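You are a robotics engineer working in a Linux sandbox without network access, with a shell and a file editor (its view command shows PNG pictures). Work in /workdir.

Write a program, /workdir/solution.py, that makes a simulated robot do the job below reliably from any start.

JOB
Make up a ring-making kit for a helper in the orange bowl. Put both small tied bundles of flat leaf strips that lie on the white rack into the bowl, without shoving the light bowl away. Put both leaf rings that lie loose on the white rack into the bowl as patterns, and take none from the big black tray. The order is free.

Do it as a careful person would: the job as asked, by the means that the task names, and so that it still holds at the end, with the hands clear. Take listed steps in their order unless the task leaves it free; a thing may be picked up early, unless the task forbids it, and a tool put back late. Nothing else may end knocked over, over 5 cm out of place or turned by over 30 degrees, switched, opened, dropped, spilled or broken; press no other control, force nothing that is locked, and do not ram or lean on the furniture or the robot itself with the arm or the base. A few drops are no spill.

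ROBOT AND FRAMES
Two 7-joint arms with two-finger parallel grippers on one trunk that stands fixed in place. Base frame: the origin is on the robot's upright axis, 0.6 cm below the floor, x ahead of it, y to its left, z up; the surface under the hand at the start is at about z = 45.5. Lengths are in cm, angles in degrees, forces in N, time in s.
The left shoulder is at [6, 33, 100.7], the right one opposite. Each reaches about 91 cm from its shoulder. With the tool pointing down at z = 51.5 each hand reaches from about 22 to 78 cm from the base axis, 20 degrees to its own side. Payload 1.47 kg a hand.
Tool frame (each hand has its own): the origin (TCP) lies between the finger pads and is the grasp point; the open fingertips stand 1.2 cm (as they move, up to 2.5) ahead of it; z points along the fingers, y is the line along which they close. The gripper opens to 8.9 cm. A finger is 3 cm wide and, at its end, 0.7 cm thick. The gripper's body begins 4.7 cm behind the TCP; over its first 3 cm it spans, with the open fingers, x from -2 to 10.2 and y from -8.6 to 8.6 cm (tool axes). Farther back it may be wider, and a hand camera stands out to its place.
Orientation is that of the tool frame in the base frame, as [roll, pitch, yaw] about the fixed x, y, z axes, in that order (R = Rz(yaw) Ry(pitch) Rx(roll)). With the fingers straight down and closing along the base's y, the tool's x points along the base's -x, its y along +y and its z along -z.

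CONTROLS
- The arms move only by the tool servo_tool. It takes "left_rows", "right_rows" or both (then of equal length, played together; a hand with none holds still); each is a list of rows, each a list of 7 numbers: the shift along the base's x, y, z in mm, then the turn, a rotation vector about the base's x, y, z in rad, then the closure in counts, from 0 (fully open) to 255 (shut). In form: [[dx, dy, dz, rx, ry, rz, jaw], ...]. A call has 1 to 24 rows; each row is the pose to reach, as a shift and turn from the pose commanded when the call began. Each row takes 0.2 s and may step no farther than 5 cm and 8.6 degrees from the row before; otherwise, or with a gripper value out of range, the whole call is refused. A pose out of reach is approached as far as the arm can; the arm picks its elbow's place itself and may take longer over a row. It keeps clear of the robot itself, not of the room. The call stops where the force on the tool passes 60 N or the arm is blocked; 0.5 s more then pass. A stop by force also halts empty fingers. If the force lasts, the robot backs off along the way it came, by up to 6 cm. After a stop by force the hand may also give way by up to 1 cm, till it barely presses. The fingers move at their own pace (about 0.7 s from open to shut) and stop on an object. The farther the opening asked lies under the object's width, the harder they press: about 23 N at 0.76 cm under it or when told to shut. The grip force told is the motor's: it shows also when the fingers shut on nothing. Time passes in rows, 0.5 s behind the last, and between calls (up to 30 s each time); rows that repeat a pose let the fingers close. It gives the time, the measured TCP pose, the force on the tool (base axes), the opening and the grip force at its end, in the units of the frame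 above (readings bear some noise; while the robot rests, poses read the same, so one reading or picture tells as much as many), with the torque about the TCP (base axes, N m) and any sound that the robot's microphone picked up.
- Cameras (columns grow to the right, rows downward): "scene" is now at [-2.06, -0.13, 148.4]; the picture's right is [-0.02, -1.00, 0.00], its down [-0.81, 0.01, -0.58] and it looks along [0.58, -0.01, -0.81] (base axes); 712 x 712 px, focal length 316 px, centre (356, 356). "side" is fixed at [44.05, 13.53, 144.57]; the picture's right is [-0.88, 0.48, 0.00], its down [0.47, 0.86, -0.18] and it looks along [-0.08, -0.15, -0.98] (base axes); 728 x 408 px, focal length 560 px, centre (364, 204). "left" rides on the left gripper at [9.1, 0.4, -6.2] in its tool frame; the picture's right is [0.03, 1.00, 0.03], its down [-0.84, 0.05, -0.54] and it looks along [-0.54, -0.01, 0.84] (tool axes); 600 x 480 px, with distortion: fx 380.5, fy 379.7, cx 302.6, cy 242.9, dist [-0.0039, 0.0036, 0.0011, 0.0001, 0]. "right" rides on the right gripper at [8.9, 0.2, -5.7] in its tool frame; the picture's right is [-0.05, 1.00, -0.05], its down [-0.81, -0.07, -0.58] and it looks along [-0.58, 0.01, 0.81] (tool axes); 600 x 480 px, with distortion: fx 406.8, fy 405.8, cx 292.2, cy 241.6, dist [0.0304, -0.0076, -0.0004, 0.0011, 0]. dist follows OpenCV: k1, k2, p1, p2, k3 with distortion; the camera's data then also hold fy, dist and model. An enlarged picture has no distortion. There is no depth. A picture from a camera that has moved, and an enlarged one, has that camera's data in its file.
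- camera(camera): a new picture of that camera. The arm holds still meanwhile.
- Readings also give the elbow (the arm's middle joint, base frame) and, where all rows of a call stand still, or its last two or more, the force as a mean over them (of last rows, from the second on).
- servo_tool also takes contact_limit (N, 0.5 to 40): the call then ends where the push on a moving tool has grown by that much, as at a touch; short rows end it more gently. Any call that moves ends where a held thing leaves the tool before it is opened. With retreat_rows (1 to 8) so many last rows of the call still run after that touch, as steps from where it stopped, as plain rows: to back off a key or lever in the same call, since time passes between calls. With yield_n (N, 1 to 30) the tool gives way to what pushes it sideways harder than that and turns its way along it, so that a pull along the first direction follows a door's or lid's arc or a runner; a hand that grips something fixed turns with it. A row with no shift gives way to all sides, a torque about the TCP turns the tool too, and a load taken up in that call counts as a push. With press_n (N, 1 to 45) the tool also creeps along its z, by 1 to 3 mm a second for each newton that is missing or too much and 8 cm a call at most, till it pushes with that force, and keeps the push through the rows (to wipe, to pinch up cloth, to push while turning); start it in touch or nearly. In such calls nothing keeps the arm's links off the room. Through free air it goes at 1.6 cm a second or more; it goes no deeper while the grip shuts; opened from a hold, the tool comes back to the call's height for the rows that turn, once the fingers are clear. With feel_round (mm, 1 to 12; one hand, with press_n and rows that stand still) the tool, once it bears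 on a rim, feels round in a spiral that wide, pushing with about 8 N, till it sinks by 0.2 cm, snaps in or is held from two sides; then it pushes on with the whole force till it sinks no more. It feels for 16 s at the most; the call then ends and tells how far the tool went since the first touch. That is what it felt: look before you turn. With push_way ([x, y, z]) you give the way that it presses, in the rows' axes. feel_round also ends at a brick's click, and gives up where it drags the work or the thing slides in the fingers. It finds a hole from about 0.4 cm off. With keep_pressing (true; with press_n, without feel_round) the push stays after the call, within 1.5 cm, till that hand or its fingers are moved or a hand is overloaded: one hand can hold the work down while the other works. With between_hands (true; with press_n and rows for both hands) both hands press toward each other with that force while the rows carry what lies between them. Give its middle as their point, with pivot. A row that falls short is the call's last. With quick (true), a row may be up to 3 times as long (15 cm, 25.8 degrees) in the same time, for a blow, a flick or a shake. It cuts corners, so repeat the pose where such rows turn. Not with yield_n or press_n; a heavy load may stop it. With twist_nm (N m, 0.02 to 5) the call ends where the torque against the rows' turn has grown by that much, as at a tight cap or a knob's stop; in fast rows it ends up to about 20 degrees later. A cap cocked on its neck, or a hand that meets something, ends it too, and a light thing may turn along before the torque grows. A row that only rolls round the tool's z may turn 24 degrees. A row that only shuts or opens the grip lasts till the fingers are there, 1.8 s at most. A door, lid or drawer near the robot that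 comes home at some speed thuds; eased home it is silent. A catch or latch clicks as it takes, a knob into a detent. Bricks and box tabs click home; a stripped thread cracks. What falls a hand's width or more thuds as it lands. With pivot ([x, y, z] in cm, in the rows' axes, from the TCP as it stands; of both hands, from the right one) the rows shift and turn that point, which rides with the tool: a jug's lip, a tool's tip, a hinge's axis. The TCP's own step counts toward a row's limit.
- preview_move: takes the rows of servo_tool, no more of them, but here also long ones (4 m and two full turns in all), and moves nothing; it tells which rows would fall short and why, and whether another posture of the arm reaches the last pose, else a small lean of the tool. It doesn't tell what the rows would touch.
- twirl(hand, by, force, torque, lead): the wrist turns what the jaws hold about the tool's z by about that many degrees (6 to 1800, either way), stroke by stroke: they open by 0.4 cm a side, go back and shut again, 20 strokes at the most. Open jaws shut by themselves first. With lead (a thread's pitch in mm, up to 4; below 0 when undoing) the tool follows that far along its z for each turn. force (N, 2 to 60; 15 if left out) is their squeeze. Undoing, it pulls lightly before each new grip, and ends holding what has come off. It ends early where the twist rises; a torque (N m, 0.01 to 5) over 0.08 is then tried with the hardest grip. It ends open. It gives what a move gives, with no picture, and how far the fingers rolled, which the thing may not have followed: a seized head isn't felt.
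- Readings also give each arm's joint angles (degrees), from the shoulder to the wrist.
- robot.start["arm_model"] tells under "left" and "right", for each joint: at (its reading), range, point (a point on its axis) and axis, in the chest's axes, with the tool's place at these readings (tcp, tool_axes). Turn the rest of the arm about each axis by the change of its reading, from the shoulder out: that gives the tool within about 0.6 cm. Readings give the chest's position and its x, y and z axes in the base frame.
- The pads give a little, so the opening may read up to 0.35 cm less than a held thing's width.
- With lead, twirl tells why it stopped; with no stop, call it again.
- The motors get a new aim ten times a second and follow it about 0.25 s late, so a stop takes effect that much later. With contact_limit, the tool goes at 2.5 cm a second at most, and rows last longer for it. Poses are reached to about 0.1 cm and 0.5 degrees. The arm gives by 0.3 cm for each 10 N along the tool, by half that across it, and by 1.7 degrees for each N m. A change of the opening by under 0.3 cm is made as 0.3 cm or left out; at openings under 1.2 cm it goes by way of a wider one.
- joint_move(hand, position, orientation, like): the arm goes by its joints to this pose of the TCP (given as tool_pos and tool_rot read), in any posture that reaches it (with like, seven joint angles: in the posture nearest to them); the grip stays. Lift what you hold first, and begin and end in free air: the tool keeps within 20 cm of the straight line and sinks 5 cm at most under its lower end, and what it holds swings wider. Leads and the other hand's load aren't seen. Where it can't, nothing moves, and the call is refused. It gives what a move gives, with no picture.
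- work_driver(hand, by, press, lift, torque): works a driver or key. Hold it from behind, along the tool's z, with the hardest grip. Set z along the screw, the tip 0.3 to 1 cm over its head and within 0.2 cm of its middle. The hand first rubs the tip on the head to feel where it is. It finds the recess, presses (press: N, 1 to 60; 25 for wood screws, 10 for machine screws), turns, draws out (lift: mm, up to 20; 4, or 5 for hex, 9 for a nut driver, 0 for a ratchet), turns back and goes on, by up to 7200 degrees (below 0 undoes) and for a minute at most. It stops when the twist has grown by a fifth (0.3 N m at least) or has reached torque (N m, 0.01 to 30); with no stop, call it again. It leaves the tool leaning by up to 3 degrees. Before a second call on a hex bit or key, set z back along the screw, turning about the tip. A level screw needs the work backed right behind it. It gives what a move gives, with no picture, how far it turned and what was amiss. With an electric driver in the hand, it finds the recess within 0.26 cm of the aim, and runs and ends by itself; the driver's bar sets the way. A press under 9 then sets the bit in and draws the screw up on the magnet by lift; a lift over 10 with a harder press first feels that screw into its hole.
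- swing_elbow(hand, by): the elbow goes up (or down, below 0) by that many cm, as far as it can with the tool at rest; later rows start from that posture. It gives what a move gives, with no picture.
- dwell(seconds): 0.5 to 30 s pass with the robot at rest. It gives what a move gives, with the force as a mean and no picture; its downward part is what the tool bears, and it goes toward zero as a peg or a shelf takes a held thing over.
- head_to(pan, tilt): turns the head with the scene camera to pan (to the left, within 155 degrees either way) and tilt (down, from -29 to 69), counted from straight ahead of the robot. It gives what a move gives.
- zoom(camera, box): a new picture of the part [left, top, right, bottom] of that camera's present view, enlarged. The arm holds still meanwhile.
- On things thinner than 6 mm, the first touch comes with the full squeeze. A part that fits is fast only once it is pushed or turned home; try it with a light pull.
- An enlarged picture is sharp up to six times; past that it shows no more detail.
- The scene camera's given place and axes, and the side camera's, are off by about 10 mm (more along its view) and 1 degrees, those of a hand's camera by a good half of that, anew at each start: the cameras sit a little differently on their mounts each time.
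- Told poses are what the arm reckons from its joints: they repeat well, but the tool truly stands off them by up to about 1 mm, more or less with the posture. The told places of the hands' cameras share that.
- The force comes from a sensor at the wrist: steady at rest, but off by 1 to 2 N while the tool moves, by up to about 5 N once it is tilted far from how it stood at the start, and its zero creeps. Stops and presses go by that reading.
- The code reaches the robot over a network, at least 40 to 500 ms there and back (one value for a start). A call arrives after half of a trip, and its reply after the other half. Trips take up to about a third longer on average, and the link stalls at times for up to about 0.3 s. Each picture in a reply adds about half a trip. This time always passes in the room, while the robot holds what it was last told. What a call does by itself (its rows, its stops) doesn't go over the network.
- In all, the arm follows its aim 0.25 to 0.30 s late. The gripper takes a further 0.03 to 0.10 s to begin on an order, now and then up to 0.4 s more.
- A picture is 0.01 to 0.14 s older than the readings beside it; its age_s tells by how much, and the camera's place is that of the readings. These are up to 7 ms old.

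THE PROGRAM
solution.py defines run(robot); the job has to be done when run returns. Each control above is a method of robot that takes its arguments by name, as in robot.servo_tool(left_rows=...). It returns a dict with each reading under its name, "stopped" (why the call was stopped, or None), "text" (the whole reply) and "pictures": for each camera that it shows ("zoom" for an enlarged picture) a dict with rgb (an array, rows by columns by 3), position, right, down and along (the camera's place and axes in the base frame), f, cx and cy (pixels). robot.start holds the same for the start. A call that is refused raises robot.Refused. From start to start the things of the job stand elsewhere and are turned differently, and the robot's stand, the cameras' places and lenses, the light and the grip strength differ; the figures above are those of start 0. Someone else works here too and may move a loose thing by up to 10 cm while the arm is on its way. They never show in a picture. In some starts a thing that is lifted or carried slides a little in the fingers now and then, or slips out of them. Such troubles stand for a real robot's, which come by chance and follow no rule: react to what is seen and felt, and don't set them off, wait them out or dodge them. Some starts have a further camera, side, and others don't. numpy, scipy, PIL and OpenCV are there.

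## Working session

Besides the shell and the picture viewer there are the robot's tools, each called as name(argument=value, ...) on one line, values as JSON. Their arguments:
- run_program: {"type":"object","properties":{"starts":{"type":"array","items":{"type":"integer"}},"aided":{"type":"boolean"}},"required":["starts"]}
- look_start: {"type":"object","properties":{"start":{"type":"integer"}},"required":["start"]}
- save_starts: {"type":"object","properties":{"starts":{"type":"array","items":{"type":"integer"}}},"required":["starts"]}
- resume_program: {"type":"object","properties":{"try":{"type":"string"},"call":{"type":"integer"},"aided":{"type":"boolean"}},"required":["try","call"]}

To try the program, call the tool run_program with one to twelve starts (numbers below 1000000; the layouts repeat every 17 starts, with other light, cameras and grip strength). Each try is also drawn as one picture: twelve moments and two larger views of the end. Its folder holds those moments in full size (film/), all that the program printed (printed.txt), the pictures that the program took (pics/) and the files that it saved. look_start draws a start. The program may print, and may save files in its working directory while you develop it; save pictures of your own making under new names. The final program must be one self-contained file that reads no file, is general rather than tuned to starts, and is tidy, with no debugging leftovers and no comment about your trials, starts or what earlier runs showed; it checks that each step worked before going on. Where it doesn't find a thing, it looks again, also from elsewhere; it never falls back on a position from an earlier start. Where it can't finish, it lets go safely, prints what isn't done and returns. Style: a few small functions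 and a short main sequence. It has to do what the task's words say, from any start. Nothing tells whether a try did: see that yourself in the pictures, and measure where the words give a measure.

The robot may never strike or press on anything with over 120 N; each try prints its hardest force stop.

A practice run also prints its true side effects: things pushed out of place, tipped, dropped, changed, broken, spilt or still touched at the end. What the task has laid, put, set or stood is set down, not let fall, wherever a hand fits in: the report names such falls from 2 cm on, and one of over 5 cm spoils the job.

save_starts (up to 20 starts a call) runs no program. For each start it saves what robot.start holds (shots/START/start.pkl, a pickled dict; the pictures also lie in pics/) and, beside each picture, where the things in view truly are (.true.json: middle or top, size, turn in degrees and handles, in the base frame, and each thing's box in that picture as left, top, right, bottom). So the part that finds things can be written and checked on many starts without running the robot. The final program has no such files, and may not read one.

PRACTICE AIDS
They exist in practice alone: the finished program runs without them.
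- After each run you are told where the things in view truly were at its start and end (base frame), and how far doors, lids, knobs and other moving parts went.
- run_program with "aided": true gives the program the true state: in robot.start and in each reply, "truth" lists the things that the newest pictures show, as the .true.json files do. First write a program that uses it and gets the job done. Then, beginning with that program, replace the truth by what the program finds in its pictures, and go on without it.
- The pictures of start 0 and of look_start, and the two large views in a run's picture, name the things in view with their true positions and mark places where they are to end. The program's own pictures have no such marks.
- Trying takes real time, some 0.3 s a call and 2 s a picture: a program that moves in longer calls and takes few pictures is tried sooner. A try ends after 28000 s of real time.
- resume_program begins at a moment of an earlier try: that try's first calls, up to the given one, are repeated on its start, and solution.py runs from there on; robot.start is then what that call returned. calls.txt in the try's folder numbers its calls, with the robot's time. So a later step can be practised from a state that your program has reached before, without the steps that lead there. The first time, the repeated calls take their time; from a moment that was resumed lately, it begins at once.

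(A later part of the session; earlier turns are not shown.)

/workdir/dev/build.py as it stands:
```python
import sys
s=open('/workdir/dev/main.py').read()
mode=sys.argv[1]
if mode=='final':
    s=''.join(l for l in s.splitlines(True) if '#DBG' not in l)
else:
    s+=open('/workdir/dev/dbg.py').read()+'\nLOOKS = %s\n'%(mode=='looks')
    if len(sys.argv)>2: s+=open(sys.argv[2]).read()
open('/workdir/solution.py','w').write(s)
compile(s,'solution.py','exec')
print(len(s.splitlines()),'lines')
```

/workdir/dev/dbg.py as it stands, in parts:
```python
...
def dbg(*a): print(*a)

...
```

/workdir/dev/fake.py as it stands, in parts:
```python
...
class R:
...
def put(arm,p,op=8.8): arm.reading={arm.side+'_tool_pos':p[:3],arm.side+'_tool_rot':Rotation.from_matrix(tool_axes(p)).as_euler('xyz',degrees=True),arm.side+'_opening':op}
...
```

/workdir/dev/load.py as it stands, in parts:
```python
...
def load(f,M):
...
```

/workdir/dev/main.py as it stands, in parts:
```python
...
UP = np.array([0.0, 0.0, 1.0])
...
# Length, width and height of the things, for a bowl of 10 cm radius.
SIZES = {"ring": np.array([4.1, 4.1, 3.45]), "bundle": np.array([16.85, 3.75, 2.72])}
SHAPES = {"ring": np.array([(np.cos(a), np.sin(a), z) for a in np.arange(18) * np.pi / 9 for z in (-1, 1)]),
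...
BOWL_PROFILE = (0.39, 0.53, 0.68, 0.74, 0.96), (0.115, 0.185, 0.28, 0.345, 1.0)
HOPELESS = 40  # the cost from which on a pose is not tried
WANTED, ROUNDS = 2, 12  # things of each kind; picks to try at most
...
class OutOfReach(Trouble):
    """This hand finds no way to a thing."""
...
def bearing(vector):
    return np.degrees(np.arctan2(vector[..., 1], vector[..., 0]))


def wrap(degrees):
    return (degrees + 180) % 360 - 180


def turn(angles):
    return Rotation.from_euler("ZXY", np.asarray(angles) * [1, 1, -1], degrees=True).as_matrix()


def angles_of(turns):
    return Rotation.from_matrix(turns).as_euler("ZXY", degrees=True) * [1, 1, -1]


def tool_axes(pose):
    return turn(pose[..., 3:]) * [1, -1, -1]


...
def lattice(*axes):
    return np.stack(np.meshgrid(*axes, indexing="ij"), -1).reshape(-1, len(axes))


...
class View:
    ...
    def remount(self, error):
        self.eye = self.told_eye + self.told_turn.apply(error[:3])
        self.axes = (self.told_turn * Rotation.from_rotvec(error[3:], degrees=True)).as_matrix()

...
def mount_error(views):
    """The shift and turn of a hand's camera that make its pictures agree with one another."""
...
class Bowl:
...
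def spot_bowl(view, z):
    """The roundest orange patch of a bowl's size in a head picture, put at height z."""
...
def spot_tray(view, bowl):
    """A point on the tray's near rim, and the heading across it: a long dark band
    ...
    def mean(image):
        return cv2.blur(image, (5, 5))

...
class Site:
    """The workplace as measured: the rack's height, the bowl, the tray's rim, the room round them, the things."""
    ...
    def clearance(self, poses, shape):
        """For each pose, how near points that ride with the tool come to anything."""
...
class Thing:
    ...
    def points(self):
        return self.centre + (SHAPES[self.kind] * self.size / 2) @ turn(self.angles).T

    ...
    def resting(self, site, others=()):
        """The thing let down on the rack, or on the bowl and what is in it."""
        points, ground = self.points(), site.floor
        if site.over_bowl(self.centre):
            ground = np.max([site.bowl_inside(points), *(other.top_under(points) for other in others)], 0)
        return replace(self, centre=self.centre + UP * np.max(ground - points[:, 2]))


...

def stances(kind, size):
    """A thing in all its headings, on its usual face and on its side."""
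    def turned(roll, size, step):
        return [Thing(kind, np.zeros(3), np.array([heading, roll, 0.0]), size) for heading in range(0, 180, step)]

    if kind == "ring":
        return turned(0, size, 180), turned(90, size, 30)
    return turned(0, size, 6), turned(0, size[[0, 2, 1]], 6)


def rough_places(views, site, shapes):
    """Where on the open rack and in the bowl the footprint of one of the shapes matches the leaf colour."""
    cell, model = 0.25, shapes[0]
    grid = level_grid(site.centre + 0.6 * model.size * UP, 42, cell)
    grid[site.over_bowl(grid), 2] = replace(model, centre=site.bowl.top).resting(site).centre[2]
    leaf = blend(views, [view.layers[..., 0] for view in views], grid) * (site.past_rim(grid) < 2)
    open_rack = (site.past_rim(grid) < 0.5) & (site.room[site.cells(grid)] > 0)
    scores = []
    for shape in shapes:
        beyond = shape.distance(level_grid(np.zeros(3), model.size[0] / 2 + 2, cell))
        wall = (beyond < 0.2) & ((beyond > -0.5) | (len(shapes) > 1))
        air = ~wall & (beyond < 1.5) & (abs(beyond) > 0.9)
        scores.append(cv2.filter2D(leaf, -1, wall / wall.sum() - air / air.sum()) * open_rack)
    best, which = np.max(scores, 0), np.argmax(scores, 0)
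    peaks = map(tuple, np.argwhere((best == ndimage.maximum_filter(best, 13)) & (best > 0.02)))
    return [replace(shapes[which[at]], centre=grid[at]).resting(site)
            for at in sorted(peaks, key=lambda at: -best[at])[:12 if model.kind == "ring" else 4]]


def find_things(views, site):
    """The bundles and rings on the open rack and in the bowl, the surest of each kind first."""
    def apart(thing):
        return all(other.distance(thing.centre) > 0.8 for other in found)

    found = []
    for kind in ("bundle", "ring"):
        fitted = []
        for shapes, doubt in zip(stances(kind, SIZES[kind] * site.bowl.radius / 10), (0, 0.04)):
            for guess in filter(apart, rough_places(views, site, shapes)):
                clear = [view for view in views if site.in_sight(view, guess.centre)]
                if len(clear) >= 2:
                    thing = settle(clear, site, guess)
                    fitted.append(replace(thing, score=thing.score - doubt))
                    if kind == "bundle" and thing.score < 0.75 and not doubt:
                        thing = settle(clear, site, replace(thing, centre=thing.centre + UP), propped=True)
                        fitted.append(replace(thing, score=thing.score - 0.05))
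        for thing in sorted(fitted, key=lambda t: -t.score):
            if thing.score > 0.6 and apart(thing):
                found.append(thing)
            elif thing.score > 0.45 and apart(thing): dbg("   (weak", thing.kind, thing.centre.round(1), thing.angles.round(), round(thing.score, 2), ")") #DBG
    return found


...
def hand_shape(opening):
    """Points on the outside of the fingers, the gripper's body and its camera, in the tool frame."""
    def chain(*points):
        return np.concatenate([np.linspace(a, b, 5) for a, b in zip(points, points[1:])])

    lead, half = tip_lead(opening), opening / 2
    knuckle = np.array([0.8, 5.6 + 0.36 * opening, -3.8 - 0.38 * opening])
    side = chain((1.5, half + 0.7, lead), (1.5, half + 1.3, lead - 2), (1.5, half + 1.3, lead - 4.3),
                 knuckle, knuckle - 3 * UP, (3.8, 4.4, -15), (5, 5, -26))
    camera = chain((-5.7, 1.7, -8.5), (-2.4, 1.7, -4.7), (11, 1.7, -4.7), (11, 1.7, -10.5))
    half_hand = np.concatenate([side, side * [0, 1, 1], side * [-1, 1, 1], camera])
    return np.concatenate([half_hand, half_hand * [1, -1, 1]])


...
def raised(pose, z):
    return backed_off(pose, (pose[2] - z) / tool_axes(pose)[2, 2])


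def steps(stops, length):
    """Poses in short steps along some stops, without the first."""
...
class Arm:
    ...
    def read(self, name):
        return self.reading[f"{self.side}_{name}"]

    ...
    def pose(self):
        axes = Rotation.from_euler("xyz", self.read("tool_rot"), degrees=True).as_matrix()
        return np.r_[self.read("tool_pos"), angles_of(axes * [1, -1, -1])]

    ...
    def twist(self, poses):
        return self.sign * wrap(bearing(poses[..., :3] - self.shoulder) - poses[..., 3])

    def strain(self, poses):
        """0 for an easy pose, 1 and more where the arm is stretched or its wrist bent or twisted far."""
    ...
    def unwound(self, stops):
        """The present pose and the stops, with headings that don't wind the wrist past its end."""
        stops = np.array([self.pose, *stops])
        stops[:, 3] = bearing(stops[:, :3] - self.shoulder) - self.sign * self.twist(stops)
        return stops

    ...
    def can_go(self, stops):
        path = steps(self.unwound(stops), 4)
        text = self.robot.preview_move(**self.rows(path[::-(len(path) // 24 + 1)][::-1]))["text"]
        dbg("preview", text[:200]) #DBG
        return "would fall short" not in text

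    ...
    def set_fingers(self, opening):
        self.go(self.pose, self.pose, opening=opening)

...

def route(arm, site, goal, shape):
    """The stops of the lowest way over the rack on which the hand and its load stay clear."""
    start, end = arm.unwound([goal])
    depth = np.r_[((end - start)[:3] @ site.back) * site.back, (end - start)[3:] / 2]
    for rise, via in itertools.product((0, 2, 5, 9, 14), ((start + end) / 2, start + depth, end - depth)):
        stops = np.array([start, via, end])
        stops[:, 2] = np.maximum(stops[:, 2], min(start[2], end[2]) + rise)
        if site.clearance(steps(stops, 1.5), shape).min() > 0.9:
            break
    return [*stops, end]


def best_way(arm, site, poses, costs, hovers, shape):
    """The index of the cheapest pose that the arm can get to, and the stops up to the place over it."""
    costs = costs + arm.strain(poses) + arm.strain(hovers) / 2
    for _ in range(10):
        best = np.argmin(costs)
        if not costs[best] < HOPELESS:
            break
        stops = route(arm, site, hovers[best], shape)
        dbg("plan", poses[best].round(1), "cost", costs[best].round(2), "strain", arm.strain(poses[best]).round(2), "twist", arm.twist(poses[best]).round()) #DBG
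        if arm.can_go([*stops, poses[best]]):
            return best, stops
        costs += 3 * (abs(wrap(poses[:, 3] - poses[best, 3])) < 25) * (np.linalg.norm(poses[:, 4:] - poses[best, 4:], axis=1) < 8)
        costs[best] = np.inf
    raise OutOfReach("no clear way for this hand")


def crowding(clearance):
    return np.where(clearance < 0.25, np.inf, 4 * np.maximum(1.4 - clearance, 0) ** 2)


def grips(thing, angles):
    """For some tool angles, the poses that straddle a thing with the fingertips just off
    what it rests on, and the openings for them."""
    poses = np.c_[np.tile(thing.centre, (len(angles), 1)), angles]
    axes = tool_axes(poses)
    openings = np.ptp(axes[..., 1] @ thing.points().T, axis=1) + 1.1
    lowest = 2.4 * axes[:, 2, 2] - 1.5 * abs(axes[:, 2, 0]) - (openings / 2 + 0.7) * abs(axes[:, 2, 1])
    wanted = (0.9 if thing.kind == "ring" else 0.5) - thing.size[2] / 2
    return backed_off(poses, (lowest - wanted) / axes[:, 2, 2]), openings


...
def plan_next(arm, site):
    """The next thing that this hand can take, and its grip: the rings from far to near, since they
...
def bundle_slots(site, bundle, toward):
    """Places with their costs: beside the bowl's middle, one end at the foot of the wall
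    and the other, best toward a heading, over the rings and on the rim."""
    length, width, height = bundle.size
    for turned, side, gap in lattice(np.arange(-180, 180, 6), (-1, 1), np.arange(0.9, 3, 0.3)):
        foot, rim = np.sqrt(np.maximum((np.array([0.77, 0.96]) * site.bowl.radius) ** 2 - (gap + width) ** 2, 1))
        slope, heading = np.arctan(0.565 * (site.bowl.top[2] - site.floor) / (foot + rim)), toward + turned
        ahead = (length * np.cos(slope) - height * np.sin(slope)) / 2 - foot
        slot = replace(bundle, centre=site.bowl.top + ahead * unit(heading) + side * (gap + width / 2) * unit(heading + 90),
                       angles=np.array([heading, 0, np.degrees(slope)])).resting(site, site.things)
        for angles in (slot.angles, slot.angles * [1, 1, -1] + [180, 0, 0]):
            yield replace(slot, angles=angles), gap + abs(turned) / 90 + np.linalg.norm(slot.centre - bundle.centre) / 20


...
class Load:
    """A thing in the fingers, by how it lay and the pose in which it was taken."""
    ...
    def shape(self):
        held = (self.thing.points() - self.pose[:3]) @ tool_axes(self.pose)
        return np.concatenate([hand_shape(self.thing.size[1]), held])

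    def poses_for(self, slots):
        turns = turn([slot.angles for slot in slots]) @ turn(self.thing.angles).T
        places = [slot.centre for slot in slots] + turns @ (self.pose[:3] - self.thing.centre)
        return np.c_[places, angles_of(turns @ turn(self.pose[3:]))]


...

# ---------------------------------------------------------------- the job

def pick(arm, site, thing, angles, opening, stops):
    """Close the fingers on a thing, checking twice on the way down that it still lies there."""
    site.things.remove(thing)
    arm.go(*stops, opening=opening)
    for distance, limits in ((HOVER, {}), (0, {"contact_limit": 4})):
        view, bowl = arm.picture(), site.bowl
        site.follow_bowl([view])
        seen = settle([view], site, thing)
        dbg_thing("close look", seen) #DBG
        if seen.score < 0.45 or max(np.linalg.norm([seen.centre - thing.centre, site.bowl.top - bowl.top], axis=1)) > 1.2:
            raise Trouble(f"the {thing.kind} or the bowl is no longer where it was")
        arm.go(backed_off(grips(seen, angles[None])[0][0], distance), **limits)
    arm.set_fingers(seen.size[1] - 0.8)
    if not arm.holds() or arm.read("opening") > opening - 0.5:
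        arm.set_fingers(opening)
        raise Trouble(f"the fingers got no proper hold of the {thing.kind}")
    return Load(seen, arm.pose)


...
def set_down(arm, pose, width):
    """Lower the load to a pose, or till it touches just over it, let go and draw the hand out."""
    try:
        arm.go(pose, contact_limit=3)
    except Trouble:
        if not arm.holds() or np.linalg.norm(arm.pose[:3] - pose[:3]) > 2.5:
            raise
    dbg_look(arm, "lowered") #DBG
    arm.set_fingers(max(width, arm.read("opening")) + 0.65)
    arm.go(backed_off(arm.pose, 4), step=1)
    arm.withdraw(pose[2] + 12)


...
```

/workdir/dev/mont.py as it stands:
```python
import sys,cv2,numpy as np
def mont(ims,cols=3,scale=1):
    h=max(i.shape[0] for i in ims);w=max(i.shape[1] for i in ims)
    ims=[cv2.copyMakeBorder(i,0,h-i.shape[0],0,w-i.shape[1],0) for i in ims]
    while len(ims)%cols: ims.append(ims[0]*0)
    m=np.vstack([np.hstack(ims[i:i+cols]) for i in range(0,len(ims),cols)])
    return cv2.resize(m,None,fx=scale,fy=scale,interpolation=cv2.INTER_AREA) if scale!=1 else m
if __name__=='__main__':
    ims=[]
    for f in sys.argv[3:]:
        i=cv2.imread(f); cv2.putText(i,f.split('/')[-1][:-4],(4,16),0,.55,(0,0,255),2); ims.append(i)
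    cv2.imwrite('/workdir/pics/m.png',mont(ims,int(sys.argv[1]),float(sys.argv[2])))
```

```bash
cd /workdir/dev; cat > ed.py <<'E'
class Ed:
    def __init__(s,f='/workdir/dev/main.py'): s.f=f; s.s=open(f).read()
    def rep(s,a,b):
        assert s.s.count(a)==1,(s.s.count(a),a)
        s.s=s.s.replace(a,b)
    def cut(s,a,b,new):
        i=s.s.index(a); j=s.s.index(b,i) if b else len(s.s)
        s.s=s.s[:i]+new+s.s[j:]
    def save(s): compile(s.s,'x','exec'); open(s.f,'w').write(s.s)
E
python3 - <<'E'
from ed import Ed
e=Ed(); rep,cut=e.rep,e.cut
rep('[4.1, 4.1, 3.45]','[4.0, 4.0, 3.35]'); rep('[16.85, 3.75, 2.72]','[16.8, 3.65, 2.65]')
rep('thing.points().T, axis=1) + 1.1','thing.points().T, axis=1) + 1.25')
rep('arm.read("opening")) + 0.65','arm.read("opening")) + 0.7')
rep('side = chain((1.5, half + 0.7, lead),','side = chain((1.5, half, lead), (1.5, half + 0.7, lead),')
cut('def stances','def rough_places','''def stances(kind, size):
    """A thing in all its headings, for each way that it can lie, and how much doubt that way deserves."""
    def turned(roll, step):
        return [Thing(kind, np.zeros(3), np.array([heading, roll, 0.0]), size) for heading in range(0, 180, step)]

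    return [(turned(0, 180), 0), (turned(90, 30), 0.08)] if kind == "ring" else [(turned(0, 6), 0)]


''')
rep('zip(stances(kind, SIZES[kind] * site.bowl.radius / 10), (0, 0.04))','stances(kind, SIZES[kind] * site.bowl.radius / 10)')
rep('thing.score < 0.75 and not doubt','thing.score < 0.75')
rep('if thing.score > 0.6 and apart','if thing.score > 0.56 and apart')
rep('''    arm.set_fingers(seen.size[1] - 0.8)
''','''    arm.set_fingers(seen.size[1] * GRIP[thing.kind])
''')
rep('''    return Load(seen, arm.pose)''','''    if thing.kind == "bundle" and arm.read("opening") < seen.size[1:].mean():
        seen = replace(seen, size=seen.size[[0, 2, 1]]).resting(site)  # it lies on its narrow side
    return Load(seen, arm.pose)''')
rep('''HOPELESS = 40''','''GRIP = {"ring": 0.8, "bundle": 0.5}  # the opening to ask for, as a share of the width; rings are soft
HOPELESS = 40''')
cut('def route','def best_way','''def route(arm, site, goal, shape):
    """The stops of the lowest way over the rack on which the hand and its load stay clear."""
    start, end = arm.unwound([goal])
    depth = np.r_[((end - start)[:3] @ site.back) * site.back, (end - start)[3:] / 2]
    enough = min(1, site.clearance(np.array([start, end]), shape).min()) - 0.1
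    for rise, via in itertools.product((0, 1.5, 3, 5, 9, 14), ((start + end) / 2, end - depth, start + depth)):
        stops = np.array([start, via, end])
        stops[:, 2] = np.maximum(stops[:, 2], min(start[2], end[2]) + rise)
        if site.clearance(steps(stops, 1.5), shape).min() > enough:
            return [*stops, end]
    raise OutOfReach(f"the {arm.side} hand's way is barred")


''')
cut('    def poses_for','# ---------------------------------------------------------------- the job','''    def poses_for(self, slots, slack):
        """The poses that bring it to the slots. With slack, the tool stands up by so many degrees."""
        angles = angles_of(turn([slot.angles for slot in slots]) @ turn(self.thing.angles).T @ turn(self.pose[3:]))
        eased = np.clip(angles, np.negative(slack), slack)
        poses = np.c_[[slot.centre for slot in slots], angles - eased]
        poses[:, :3] -= tool_axes(poses) @ ((self.thing.centre - self.pose[:3]) @ tool_axes(self.pose))
        poses[:, 2] += 0.25 + self.thing.size[1] / 2 * np.radians(np.linalg.norm(eased, axis=1))
        return poses


def carrying_lift(site, thing):
    """How far a thing has to rise to pass over the bowl's rim."""
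    return max(site.bowl.top[2] + 1.6 - thing.points()[:, 2].min(), 1)


def plan_release(arm, site, load):
    """The pose in the bowl for what the hand holds, the way there, and the thing as it will lie."""
    toward = bearing(site.bowl.top - arm.shoulder) - 120 * arm.sign
    slots_for, slack = (ring_slots, (0, 10, 14)) if load.thing.kind == "ring" else (bundle_slots, (0, 18, 0))
    slots, costs = zip(*slots_for(site, load.thing, toward))
    poses, slots = np.r_[load.poses_for(slots, 0), load.poses_for(slots, slack)], 2 * slots
    heights = np.array([slot.centre[2] for slot in slots])
    costs = (np.r_[costs, np.add(costs, 0.6)] + 3 * (heights - heights.min()) + (poses[:, 5] / 45) ** 2
             + abs(arm.twist(poses) - arm.twist(arm.pose)) / 150
             + crowding(site.clearance(poses, hand_shape(load.thing.size[1] + 0.7))))
    hovers = poses + np.outer([carrying_lift(site, slot) for slot in slots], [0, 0, 1, 0, 0, 0])
    best, stops = best_way(arm, site, poses, costs, hovers, load.shape())
    dbg("release", (slots[best].centre - site.bowl.top).round(2), slots[best].angles.round(), "toward", toward.round(), "clear", site.clearance(poses[best:best+1], hand_shape(load.thing.size[1] + 0.7)).round(2)) #DBG
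    return poses[best], stops, slots[best]


''')
rep('''        stops = route(arm, site, hovers[best], shape)
        dbg("plan", poses[best].round(1), "cost", costs[best].round(2), "strain", arm.strain(poses[best]).round(2), "twist", arm.twist(poses[best]).round()) #DBG
        if arm.can_go([*stops, poses[best]]):
            return best, stops
''','''        dbg("plan", poses[best].round(1), "cost", costs[best].round(2), "strain", arm.strain(poses[best]).round(2), "twist", arm.twist(poses[best]).round()) #DBG
        with contextlib.suppress(OutOfReach):
            stops = route(arm, site, hovers[best], shape)
            if arm.can_go([*stops, poses[best]]):
                return best, stops
''')
rep('np.arange(0.9, 3, 0.3)','np.arange(1, 3, 0.2)')
rep('''lattice(np.arange(-180, 180, 6), (-1, 1),''','''lattice(np.arange(-180, 180, 5), (-1, 1),''')
e.save()
E
OMP_NUM_THREADS=1 python3 fake.py 0 7 8 13 | grep -v weak | cut -c1-190
```

```text
== 0 right (right) [('r', 0.85), ('r', 0.83), ('b', 0.89), ('b', 0.85)] 11.3s
plan [68.1 -3.1 49.6 55.6 -8.  18. ] cost 1.81 strain 0.81 twist 30.0 grip clearance [1.84 2.22 2.71 2.67] opening 5.67
     plan [ 36.   21.4  51.  100.6  -8.   18. ] cost 0.35 strain 0.11 twist 39.0 release [-2.09  2.43 -3.49] [56.  0.  0.] toward 179.0 clear [1.47] z 12.1 2.5s
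plan [52.5 -2.6 48.8 55.8  0.   0. ] cost 0.0 strain 0.0 twist 23.0 grip clearance [2.68 3.01 3.35 4.02] opening 5.2
     plan [36.  17.5 50.2 55.8  0.   0. ] cost 0.83 strain 0.03 twist -3.0 release [-2.2  -2.33 -3.49] [-4.  0.  0.] toward 179.0 clear [1.01] z 11.3 2.7s
plan [ 36.7   3.9  48.8 182.5  -8.    0. ] cost 0.45 strain 0.08 twist 132.0 grip clearance [1.49 2.19 2.47 2.97] opening 5.24
     plan [  37.2   16.6   53.8 -178.3   -7.8   13.9] cost 2.19 strain 0.03 twist 124.0 release [-1.53 -2.93 -0.19] [364.   0. -14.] toward 179.0 clear [1.85] z 12.3 1.1s
plan [ 37.7  -4.4  49.4 190.   16.    6. ] cost 1.99 strain 0.22 twist 148.0 grip clearance [1.13 1.71 2.29 3.01] opening 5.5
     plan [ 37.2  22.7  55.  -10.3   0.   -8.3] cost 6.66 strain 1.56 twist -71.0 release [-1.38  3.   -0.19] [174.   0.  14.] toward 179.0 clear [1.36] z 14.6 1.1s
== 7 left (left) [('r', 0.82), ('r', 0.81), ('b', 0.87), ('b', 0.82)] 11.1s
plan [ 64.9   3.1  46.5 317.    4.   18. ] cost 1.28 strain 0.53 twist 16.0 grip clearance [2.75 3.16 4.11 4.45] opening 5.14
     plan [  34.7   20.8   47.8 -118.     4.    18. ] cost 0.74 strain 0.04 twist 95.0 release [-0.07 -2.95 -3.29] [272.   0.   0.] toward -139.0 clear [1.5] z 11.5 2.4s
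plan [ 53.5   1.1  46.2 236.5   0.   12. ] cost 0.3 strain 0.0 twist 90.0 grip clearance [1.66 2.63 3.33 3.75] opening 4.88
     plan [ 31.6  23.4  47.9 -63.5   0.    0. ] cost 1.21 strain 0.25 twist 43.0 release [-2.93  0.38 -3.29] [56.  0.  0.] toward -139.0 clear [1.36] z 11.4 2.6s
plan [ 35.    6.5  45.5 197.2   0.    0. ] cost 0.04 strain 0.03 twist 120.0 grip clearance [1.67 2.42 2.87 3.43] opening 4.62
     plan [  35.6   20.2   50.2 -134.3    0.    14.1] cost 2.0 strain 0.0 twist 111.0 release [ 0.79 -3.03 -0.25] [ 46.   0. -14.] toward -139.0 clear [1.33] z 11.4 1.1s
plan [ 37.2   0.1  46.2 202.3   8.   12. ] cost 0.9 strain 0.0 twist 111.0 grip clearance [1.14 2.18 2.73 3.23] opening 4.92
     plan [  32.9   25.6   52.1 -121.3    0.    -2.2] cost 8.38 strain 0.12 twist 106.0 release [-1.55  2.72  0.69] [-299.    0.   14.] toward -139.0 clear [1.] z 12.3 1.1s
== 8 left (left) [('r', 0.81), ('r', 0.71), ('b', 0.89), ('b', 0.83)] 10.5s
plan [ 67.9   3.9  44.5 315.2   8.   24. ] cost 3.95 strain 2.32 twist 20.0 grip clearance [1.62 2.   2.42 3.04] opening 5.26
     plan [  37.9   19.4   46.5 -104.8    0.    10. ] cost 1.14 strain 0.06 twist 82.0 release [-0.06 -2.9  -3.12] [285.   0.   0.] toward -139.0 clear [2.8] z 11.9 2.2s
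plan [ 54.9   1.   44.  324.3  -4.    6. ] cost 0.17 strain 0.01 twist 3.0 grip clearance [1.37 2.06 2.48 2.84] opening 5.08
     plan [ 34.9  22.5  45.3 -50.7  -4.    6. ] cost 0.89 strain 0.32 twist 31.0 release [-2.88  0.37 -3.12] [339.   0.   0.] toward -139.0 clear [1.13] z 11.0 2.7s
plan [ 41.1   7.8  43.8 189.2  -8.    6. ] cost 0.56 strain 0.1 twist 135.0 grip clearance [1.33 1.94 2.21 2.88] opening 4.86
     plan [  39.4   19.2   48.2 -136.2   -7.8   19.9] cost 2.25 strain 0.0 twist 114.0 release [ 0.77 -3.01 -0.14] [ 46.   0. -14.] toward -139.0 clear [1.93] z 11.7 1.1s
plan [ 39.1   0.7  43.6 180.5   8.    0. ] cost 0.55 strain 0.16 twist 135.0 grip clearance [1.59 2.55 3.51 4.06] opening 4.86
     plan [  35.    22.5   48.7 -122.4    0.    13.9] cost 6.57 strain 0.0 twist 102.0 release [-3.11  0.16  0.17] [ 56.   0. -14.] toward -139.0 clear [0.62] z 12.1 1.1s
== 13 right (right) [('r', 0.8), ('r', 0.72), ('b', 0.89), ('b', 0.84)] 10.2s
plan [ 63.5 -16.   47.6  39.7   0.    0. ] cost 0.03 strain 0.03 twist 23.0 grip clearance [1.83 2.32 3.18 3.82] opening 5.28
     plan [31.8  6.5 49.  54.7  0.   0. ] cost 0.85 strain 0.02 twist -2.0 release [-2.33 -2.25 -3.61] [10.  0.  0.] toward 176.0 clear [1.] z 11.4 2.6s
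plan [ 49.9 -14.1  47.6  34.1   0.    0. ] cost 0.0 strain 0.0 twist 11.0 grip clearance [1.85 2.42 3.19 4.13] opening 5.3
     plan [ 30.6  11.8  49.6 139.1   0.    0. ] cost 2.85 strain 0.0 twist 78.0 release [-3.57  2.99 -3.04] [109.   0.   0.] toward 176.0 clear [1.16] z 11.4 2.7s
plan [ 38.9  -5.7  48.3 184.7 -16.   12. ] cost 2.45 strain 0.19 twist 145.0 grip clearance [1.04 1.64 2.25 3.02] opening 5.54
     plan [ 33.7   5.2  53.2 177.1 -15.5  26.5] cost 2.38 strain 0.03 twist 123.0 release [-1.65 -2.88 -0.27] [361.   0. -14.] toward 176.0 clear [2.07] z 13.1 1.1s
plan [ 30.7 -13.7  47.8 188.2   8.    6. ] cost 1.04 strain 0.25 twist 150.0 grip clearance [1.14 2.07 2.98 3.38] opening 5.28
     plan [ 33.9  11.8  53.3 168.    0.   20.1] cost 3.77 strain 0.0 twist 110.0 release [-0.97  3.17 -0.05] [346.   0. -14.] toward 176.0 clear [1.15] z 12.7 1.1s
```

```bash
cd /workdir/dev; cat > t11.py <<'E'
exec(open('fake.py').read().split('def one')[0])
from mont import mont
M.dbg=lambda *a:0; ims=[]
for f in RUNS:
    n=f.split('start')[1].split('/')[0]
    if n not in ('0','7'): continue
    V,sc,T=load(f,M); b=spot_bowl(sc,49); rim,h=spot_tray(sc,b); e=mount_error(V)
    for v in V: v.remount(e)
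    s=Site(V,b,rim,h); arm=Arm(R(),T['side'])
    for k in range(4):
        put(arm,np.r_[s.bowl.top+20*UP,bearing(s.bowl.top-arm.shoulder)-100*arm.sign,0,20])
        th,ang,op,stops=plan_next(arm,s); s.things.remove(th); ld=Load(th,grips(th,ang[None])[0][0])
        put(arm,raised(ld.pose,ld.pose[2]+carrying_lift(s,th)),th.size[1])
        if k==3:
            toward = bearing(s.bowl.top - arm.shoulder) - 120 * arm.sign; m=s.things[-1]
            for sl,c in bundle_slots(s,th,toward):
                if abs(wrap(sl.angles[0]-m.angles[0]))%180<1 and sl.angles[2]>0 and np.linalg.norm(sl.centre-m.centre)>3 and abs(wrap(sl.angles[0]-toward))<30:
                    for q in (sl,replace(sl,angles=sl.angles*[1,1,-1]+[180,0,0])):
                        p=ld.poses_for([q],(0,18,0)); H=hand_shape(th.size[1]+.7)
                        if arm.twist(p)[0]<0: continue
                        cl=[s.clearance(p,x[None])[0] for x in H]
                        print(n,(q.centre-s.bowl.top).round(2),p.round(1),round(c,2),arm.strain(p).round(2),np.round(min(cl),2),H[np.argmin(cl)].round(1))
        pose,stops,slot=plan_release(arm,s,ld); s.things.append(slot)
E
python3 t11.py
```

```text
0 [-1.88  2.72 -0.02] [[  37.3   22.7   55.  -172.5    0.    20.3]] 2.46 [4.42] 1.33 [ 1.5 -3.   1.8]
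0 [-2.04  2.91 -0.01] [[  37.1   22.8   55.  -172.4    0.    20.5]] 2.67 [4.64] 1.53 [ 1.5 -3.   1.8]
0 [-2.2  3.1 -0. ] [[  37.    23.    55.  -172.4    0.    20.8]] 2.88 [4.87] 1.69 [ 0.  -3.2  1.3]
0 [-2.38  3.29  0.01] [[  36.8   23.2   55.1 -172.3    0.    21.1]] 3.09 [5.12] 1.79 [ 1.5 -3.2  1.3]
0 [-2.56  3.47  0.2 ] [[  36.6   23.4   55.2 -172.2    0.    21.5]] 3.3 [5.3] 1.99 [ 1.5 -3.2  1.3]
0 [-2.76  3.66  0.21] [[  36.5   23.6   55.2 -172.1    0.    21.9]] 3.51 [5.58] 2.16 [ 0.  -3.3  0.8]
0 [-2.97  3.85  0.42] [[  36.3   23.8   55.4 -172.     0.    22.3]] 3.73 [5.79] 2.36 [ 0.  -3.3  0.8]
0 [-3.19  4.04  0.44] [[  36.1   24.    55.5 -171.8    0.    22.8]] 3.94 [6.12] 2.46 [ 1.5 -3.3  0.8]
0 [-3.44  4.22  0.47] [[  35.8   24.2   55.5 -171.7    0.    23.4]] 4.15 [6.49] 2.66 [ 1.5 -3.3  0.8]
0 [-3.7   4.41  0.72] [[  35.6   24.4   55.7 -171.5    0.    24.1]] 4.36 [6.81] 2.86 [ 1.5 -3.3  0.8]
0 [-1.95 -3.56  2.74] [[  37.2   16.4   57.8 -172.3    0.    21.1]] 2.8 [0.16] 2.85 [-1.5  2.9  2.3]
0 [-2.11 -3.77  2.83] [[  37.1   16.2   57.9 -172.2    0.    21.5]] 2.99 [0.13] 2.89 [-1.5  2.9  2.3]
0 [-2.28 -3.98  2.94] [[  36.9   16.    58.  -172.1    0.    21.9]] 3.18 [0.11] 2.93 [-1.5  2.9  2.3]
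0 [-2.46 -4.19  3.05] [[  36.8   15.8   58.1 -172.     0.    22.3]] 3.37 [0.09] 2.98 [-1.5  2.9  2.3]
0 [-2.66 -4.41  3.17] [[  36.6   15.6   58.2 -171.8    0.    22.8]] 3.57 [0.08] 3.04 [-1.5  2.9  2.3]
0 [-2.88 -4.62  3.31] [[  36.4   15.3   58.3 -171.7    0.    23.4]] 3.76 [0.08] 3.1 [-1.5  2.9  2.3]
0 [-3.11 -4.83  3.47] [[  36.2   15.1   58.5 -171.5    0.    24.1]] 3.95 [0.07] 3.17 [-1.5  2.9  2.3]
7 [-3.05  0.72 -0.09] [[  32.2   24.5   51.1 -132.4    0.    26.2]] 2.31 [0.] -0.5 [ -1.6   6.4 -10. ]
7 [-3.29  0.75 -0.09] [[  32.    24.5   51.1 -132.3    0.    26.5]] 2.52 [0.] -0.5 [-0.8  7.1 -8.3]
7 [-3.55  0.78 -0.08] [[  31.7   24.6   51.1 -132.3    0.    26.8]] 2.72 [0.] -0.5 [ 0.8  7.1 -8.3]
7 [-3.81  0.8   0.1 ] [[  31.5   24.6   51.3 -132.2    0.    27.2]] 2.93 [0.] -0.5 [ 0.8  7.1 -8.3]
7 [-4.08  0.81  0.12] [[  31.2   24.6   51.3 -132.2    0.    27.6]] 3.13 [0.] -0.5 [ 0.8  7.1 -6.8]
7 [-4.36  0.81  0.31] [[  30.9   24.6   51.5 -132.1    0.    28.1]] 3.34 [0.] -0.5 [ 0.8  7.1 -6.8]
7 [-4.65  0.8   0.34] [[  30.7   24.7   51.5 -132.1    0.    28.6]] 3.54 [0.] -0.5 [ 0.8  7.1 -7.6]
7 [-4.95  0.78  0.36] [[  30.4   24.6   51.5 -132.     0.    29.2]] 3.74 [0.] -0.5 [ 0.8  7.1 -7.6]
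7 [-5.27  0.74  0.6 ] [[  30.1   24.6   51.7 -131.9    0.    30. ]] 3.95 [0.] -0.5 [ 0.8  7.1 -7.6]
7 [-5.6   0.68  0.65] [[  29.8   24.6   51.7 -131.8    0.    30.8]] 4.15 [0.] -0.5 [ 0.8  7.1 -8.3]
7 [ 0.91 -4.06  2.59] [[  36.2   19.8   53.8 -132.2    0.    27.6]] 2.89 [0.] 2.13 [-1.5  2.7  2.4]
7 [ 0.91 -4.34  2.7 ] [[  36.2   19.5   53.9 -132.1    0.    28.1]] 3.08 [0.] 2.18 [-1.5  2.7  2.4]
7 [ 0.91 -4.63  2.83] [[  36.2   19.2   54.  -132.1    0.    28.6]] 3.27 [0.] 2.23 [-1.5  2.7  2.4]
7 [ 0.89 -4.93  2.97] [[  36.2   18.9   54.1 -132.     0.    29.2]] 3.46 [0.] 2.3 [-1.5  2.7  2.4]
7 [ 0.86 -5.25  3.13] [[  36.2   18.6   54.2 -131.9    0.    30. ]] 3.65 [0.] 2.37 [-1.5  2.7  2.4]
7 [ 0.81 -5.58  3.32] [[  36.2   18.3   54.4 -131.8    0.    30.8]] 3.84 [0.] 2.46 [-1.5  2.7  2.4]
```

```bash
cd /workdir/dev; python3 - <<'E'
from ed import Ed
e=Ed(); rep,cut=e.rep,e.cut
rep('- 120 * arm.sign','- 100 * arm.sign')
rep('self.bowl.radius + 1.5))','self.bowl.radius + 3))')
cut('SURVEY = [','# Length, width','''SURVEY = [((3, -6), (2, -7), 80), ((-2, 0), (0, -2), 130), ((-2, 11), (0, 8), 95), ((0, 23), (2, 20), 60),
          ((6, 33), (7, 24), 110), ((12, 22), (12, 20), 135), ((12, 7), (12, 4), 100),
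          ((22, 10), (26, 13), 55), ((25, 21), (30, 19), 45), ((22, 33), (27, 23), 70)]
''')
e.save()
E
python3 build.py looks
```

```text
1063 lines
```

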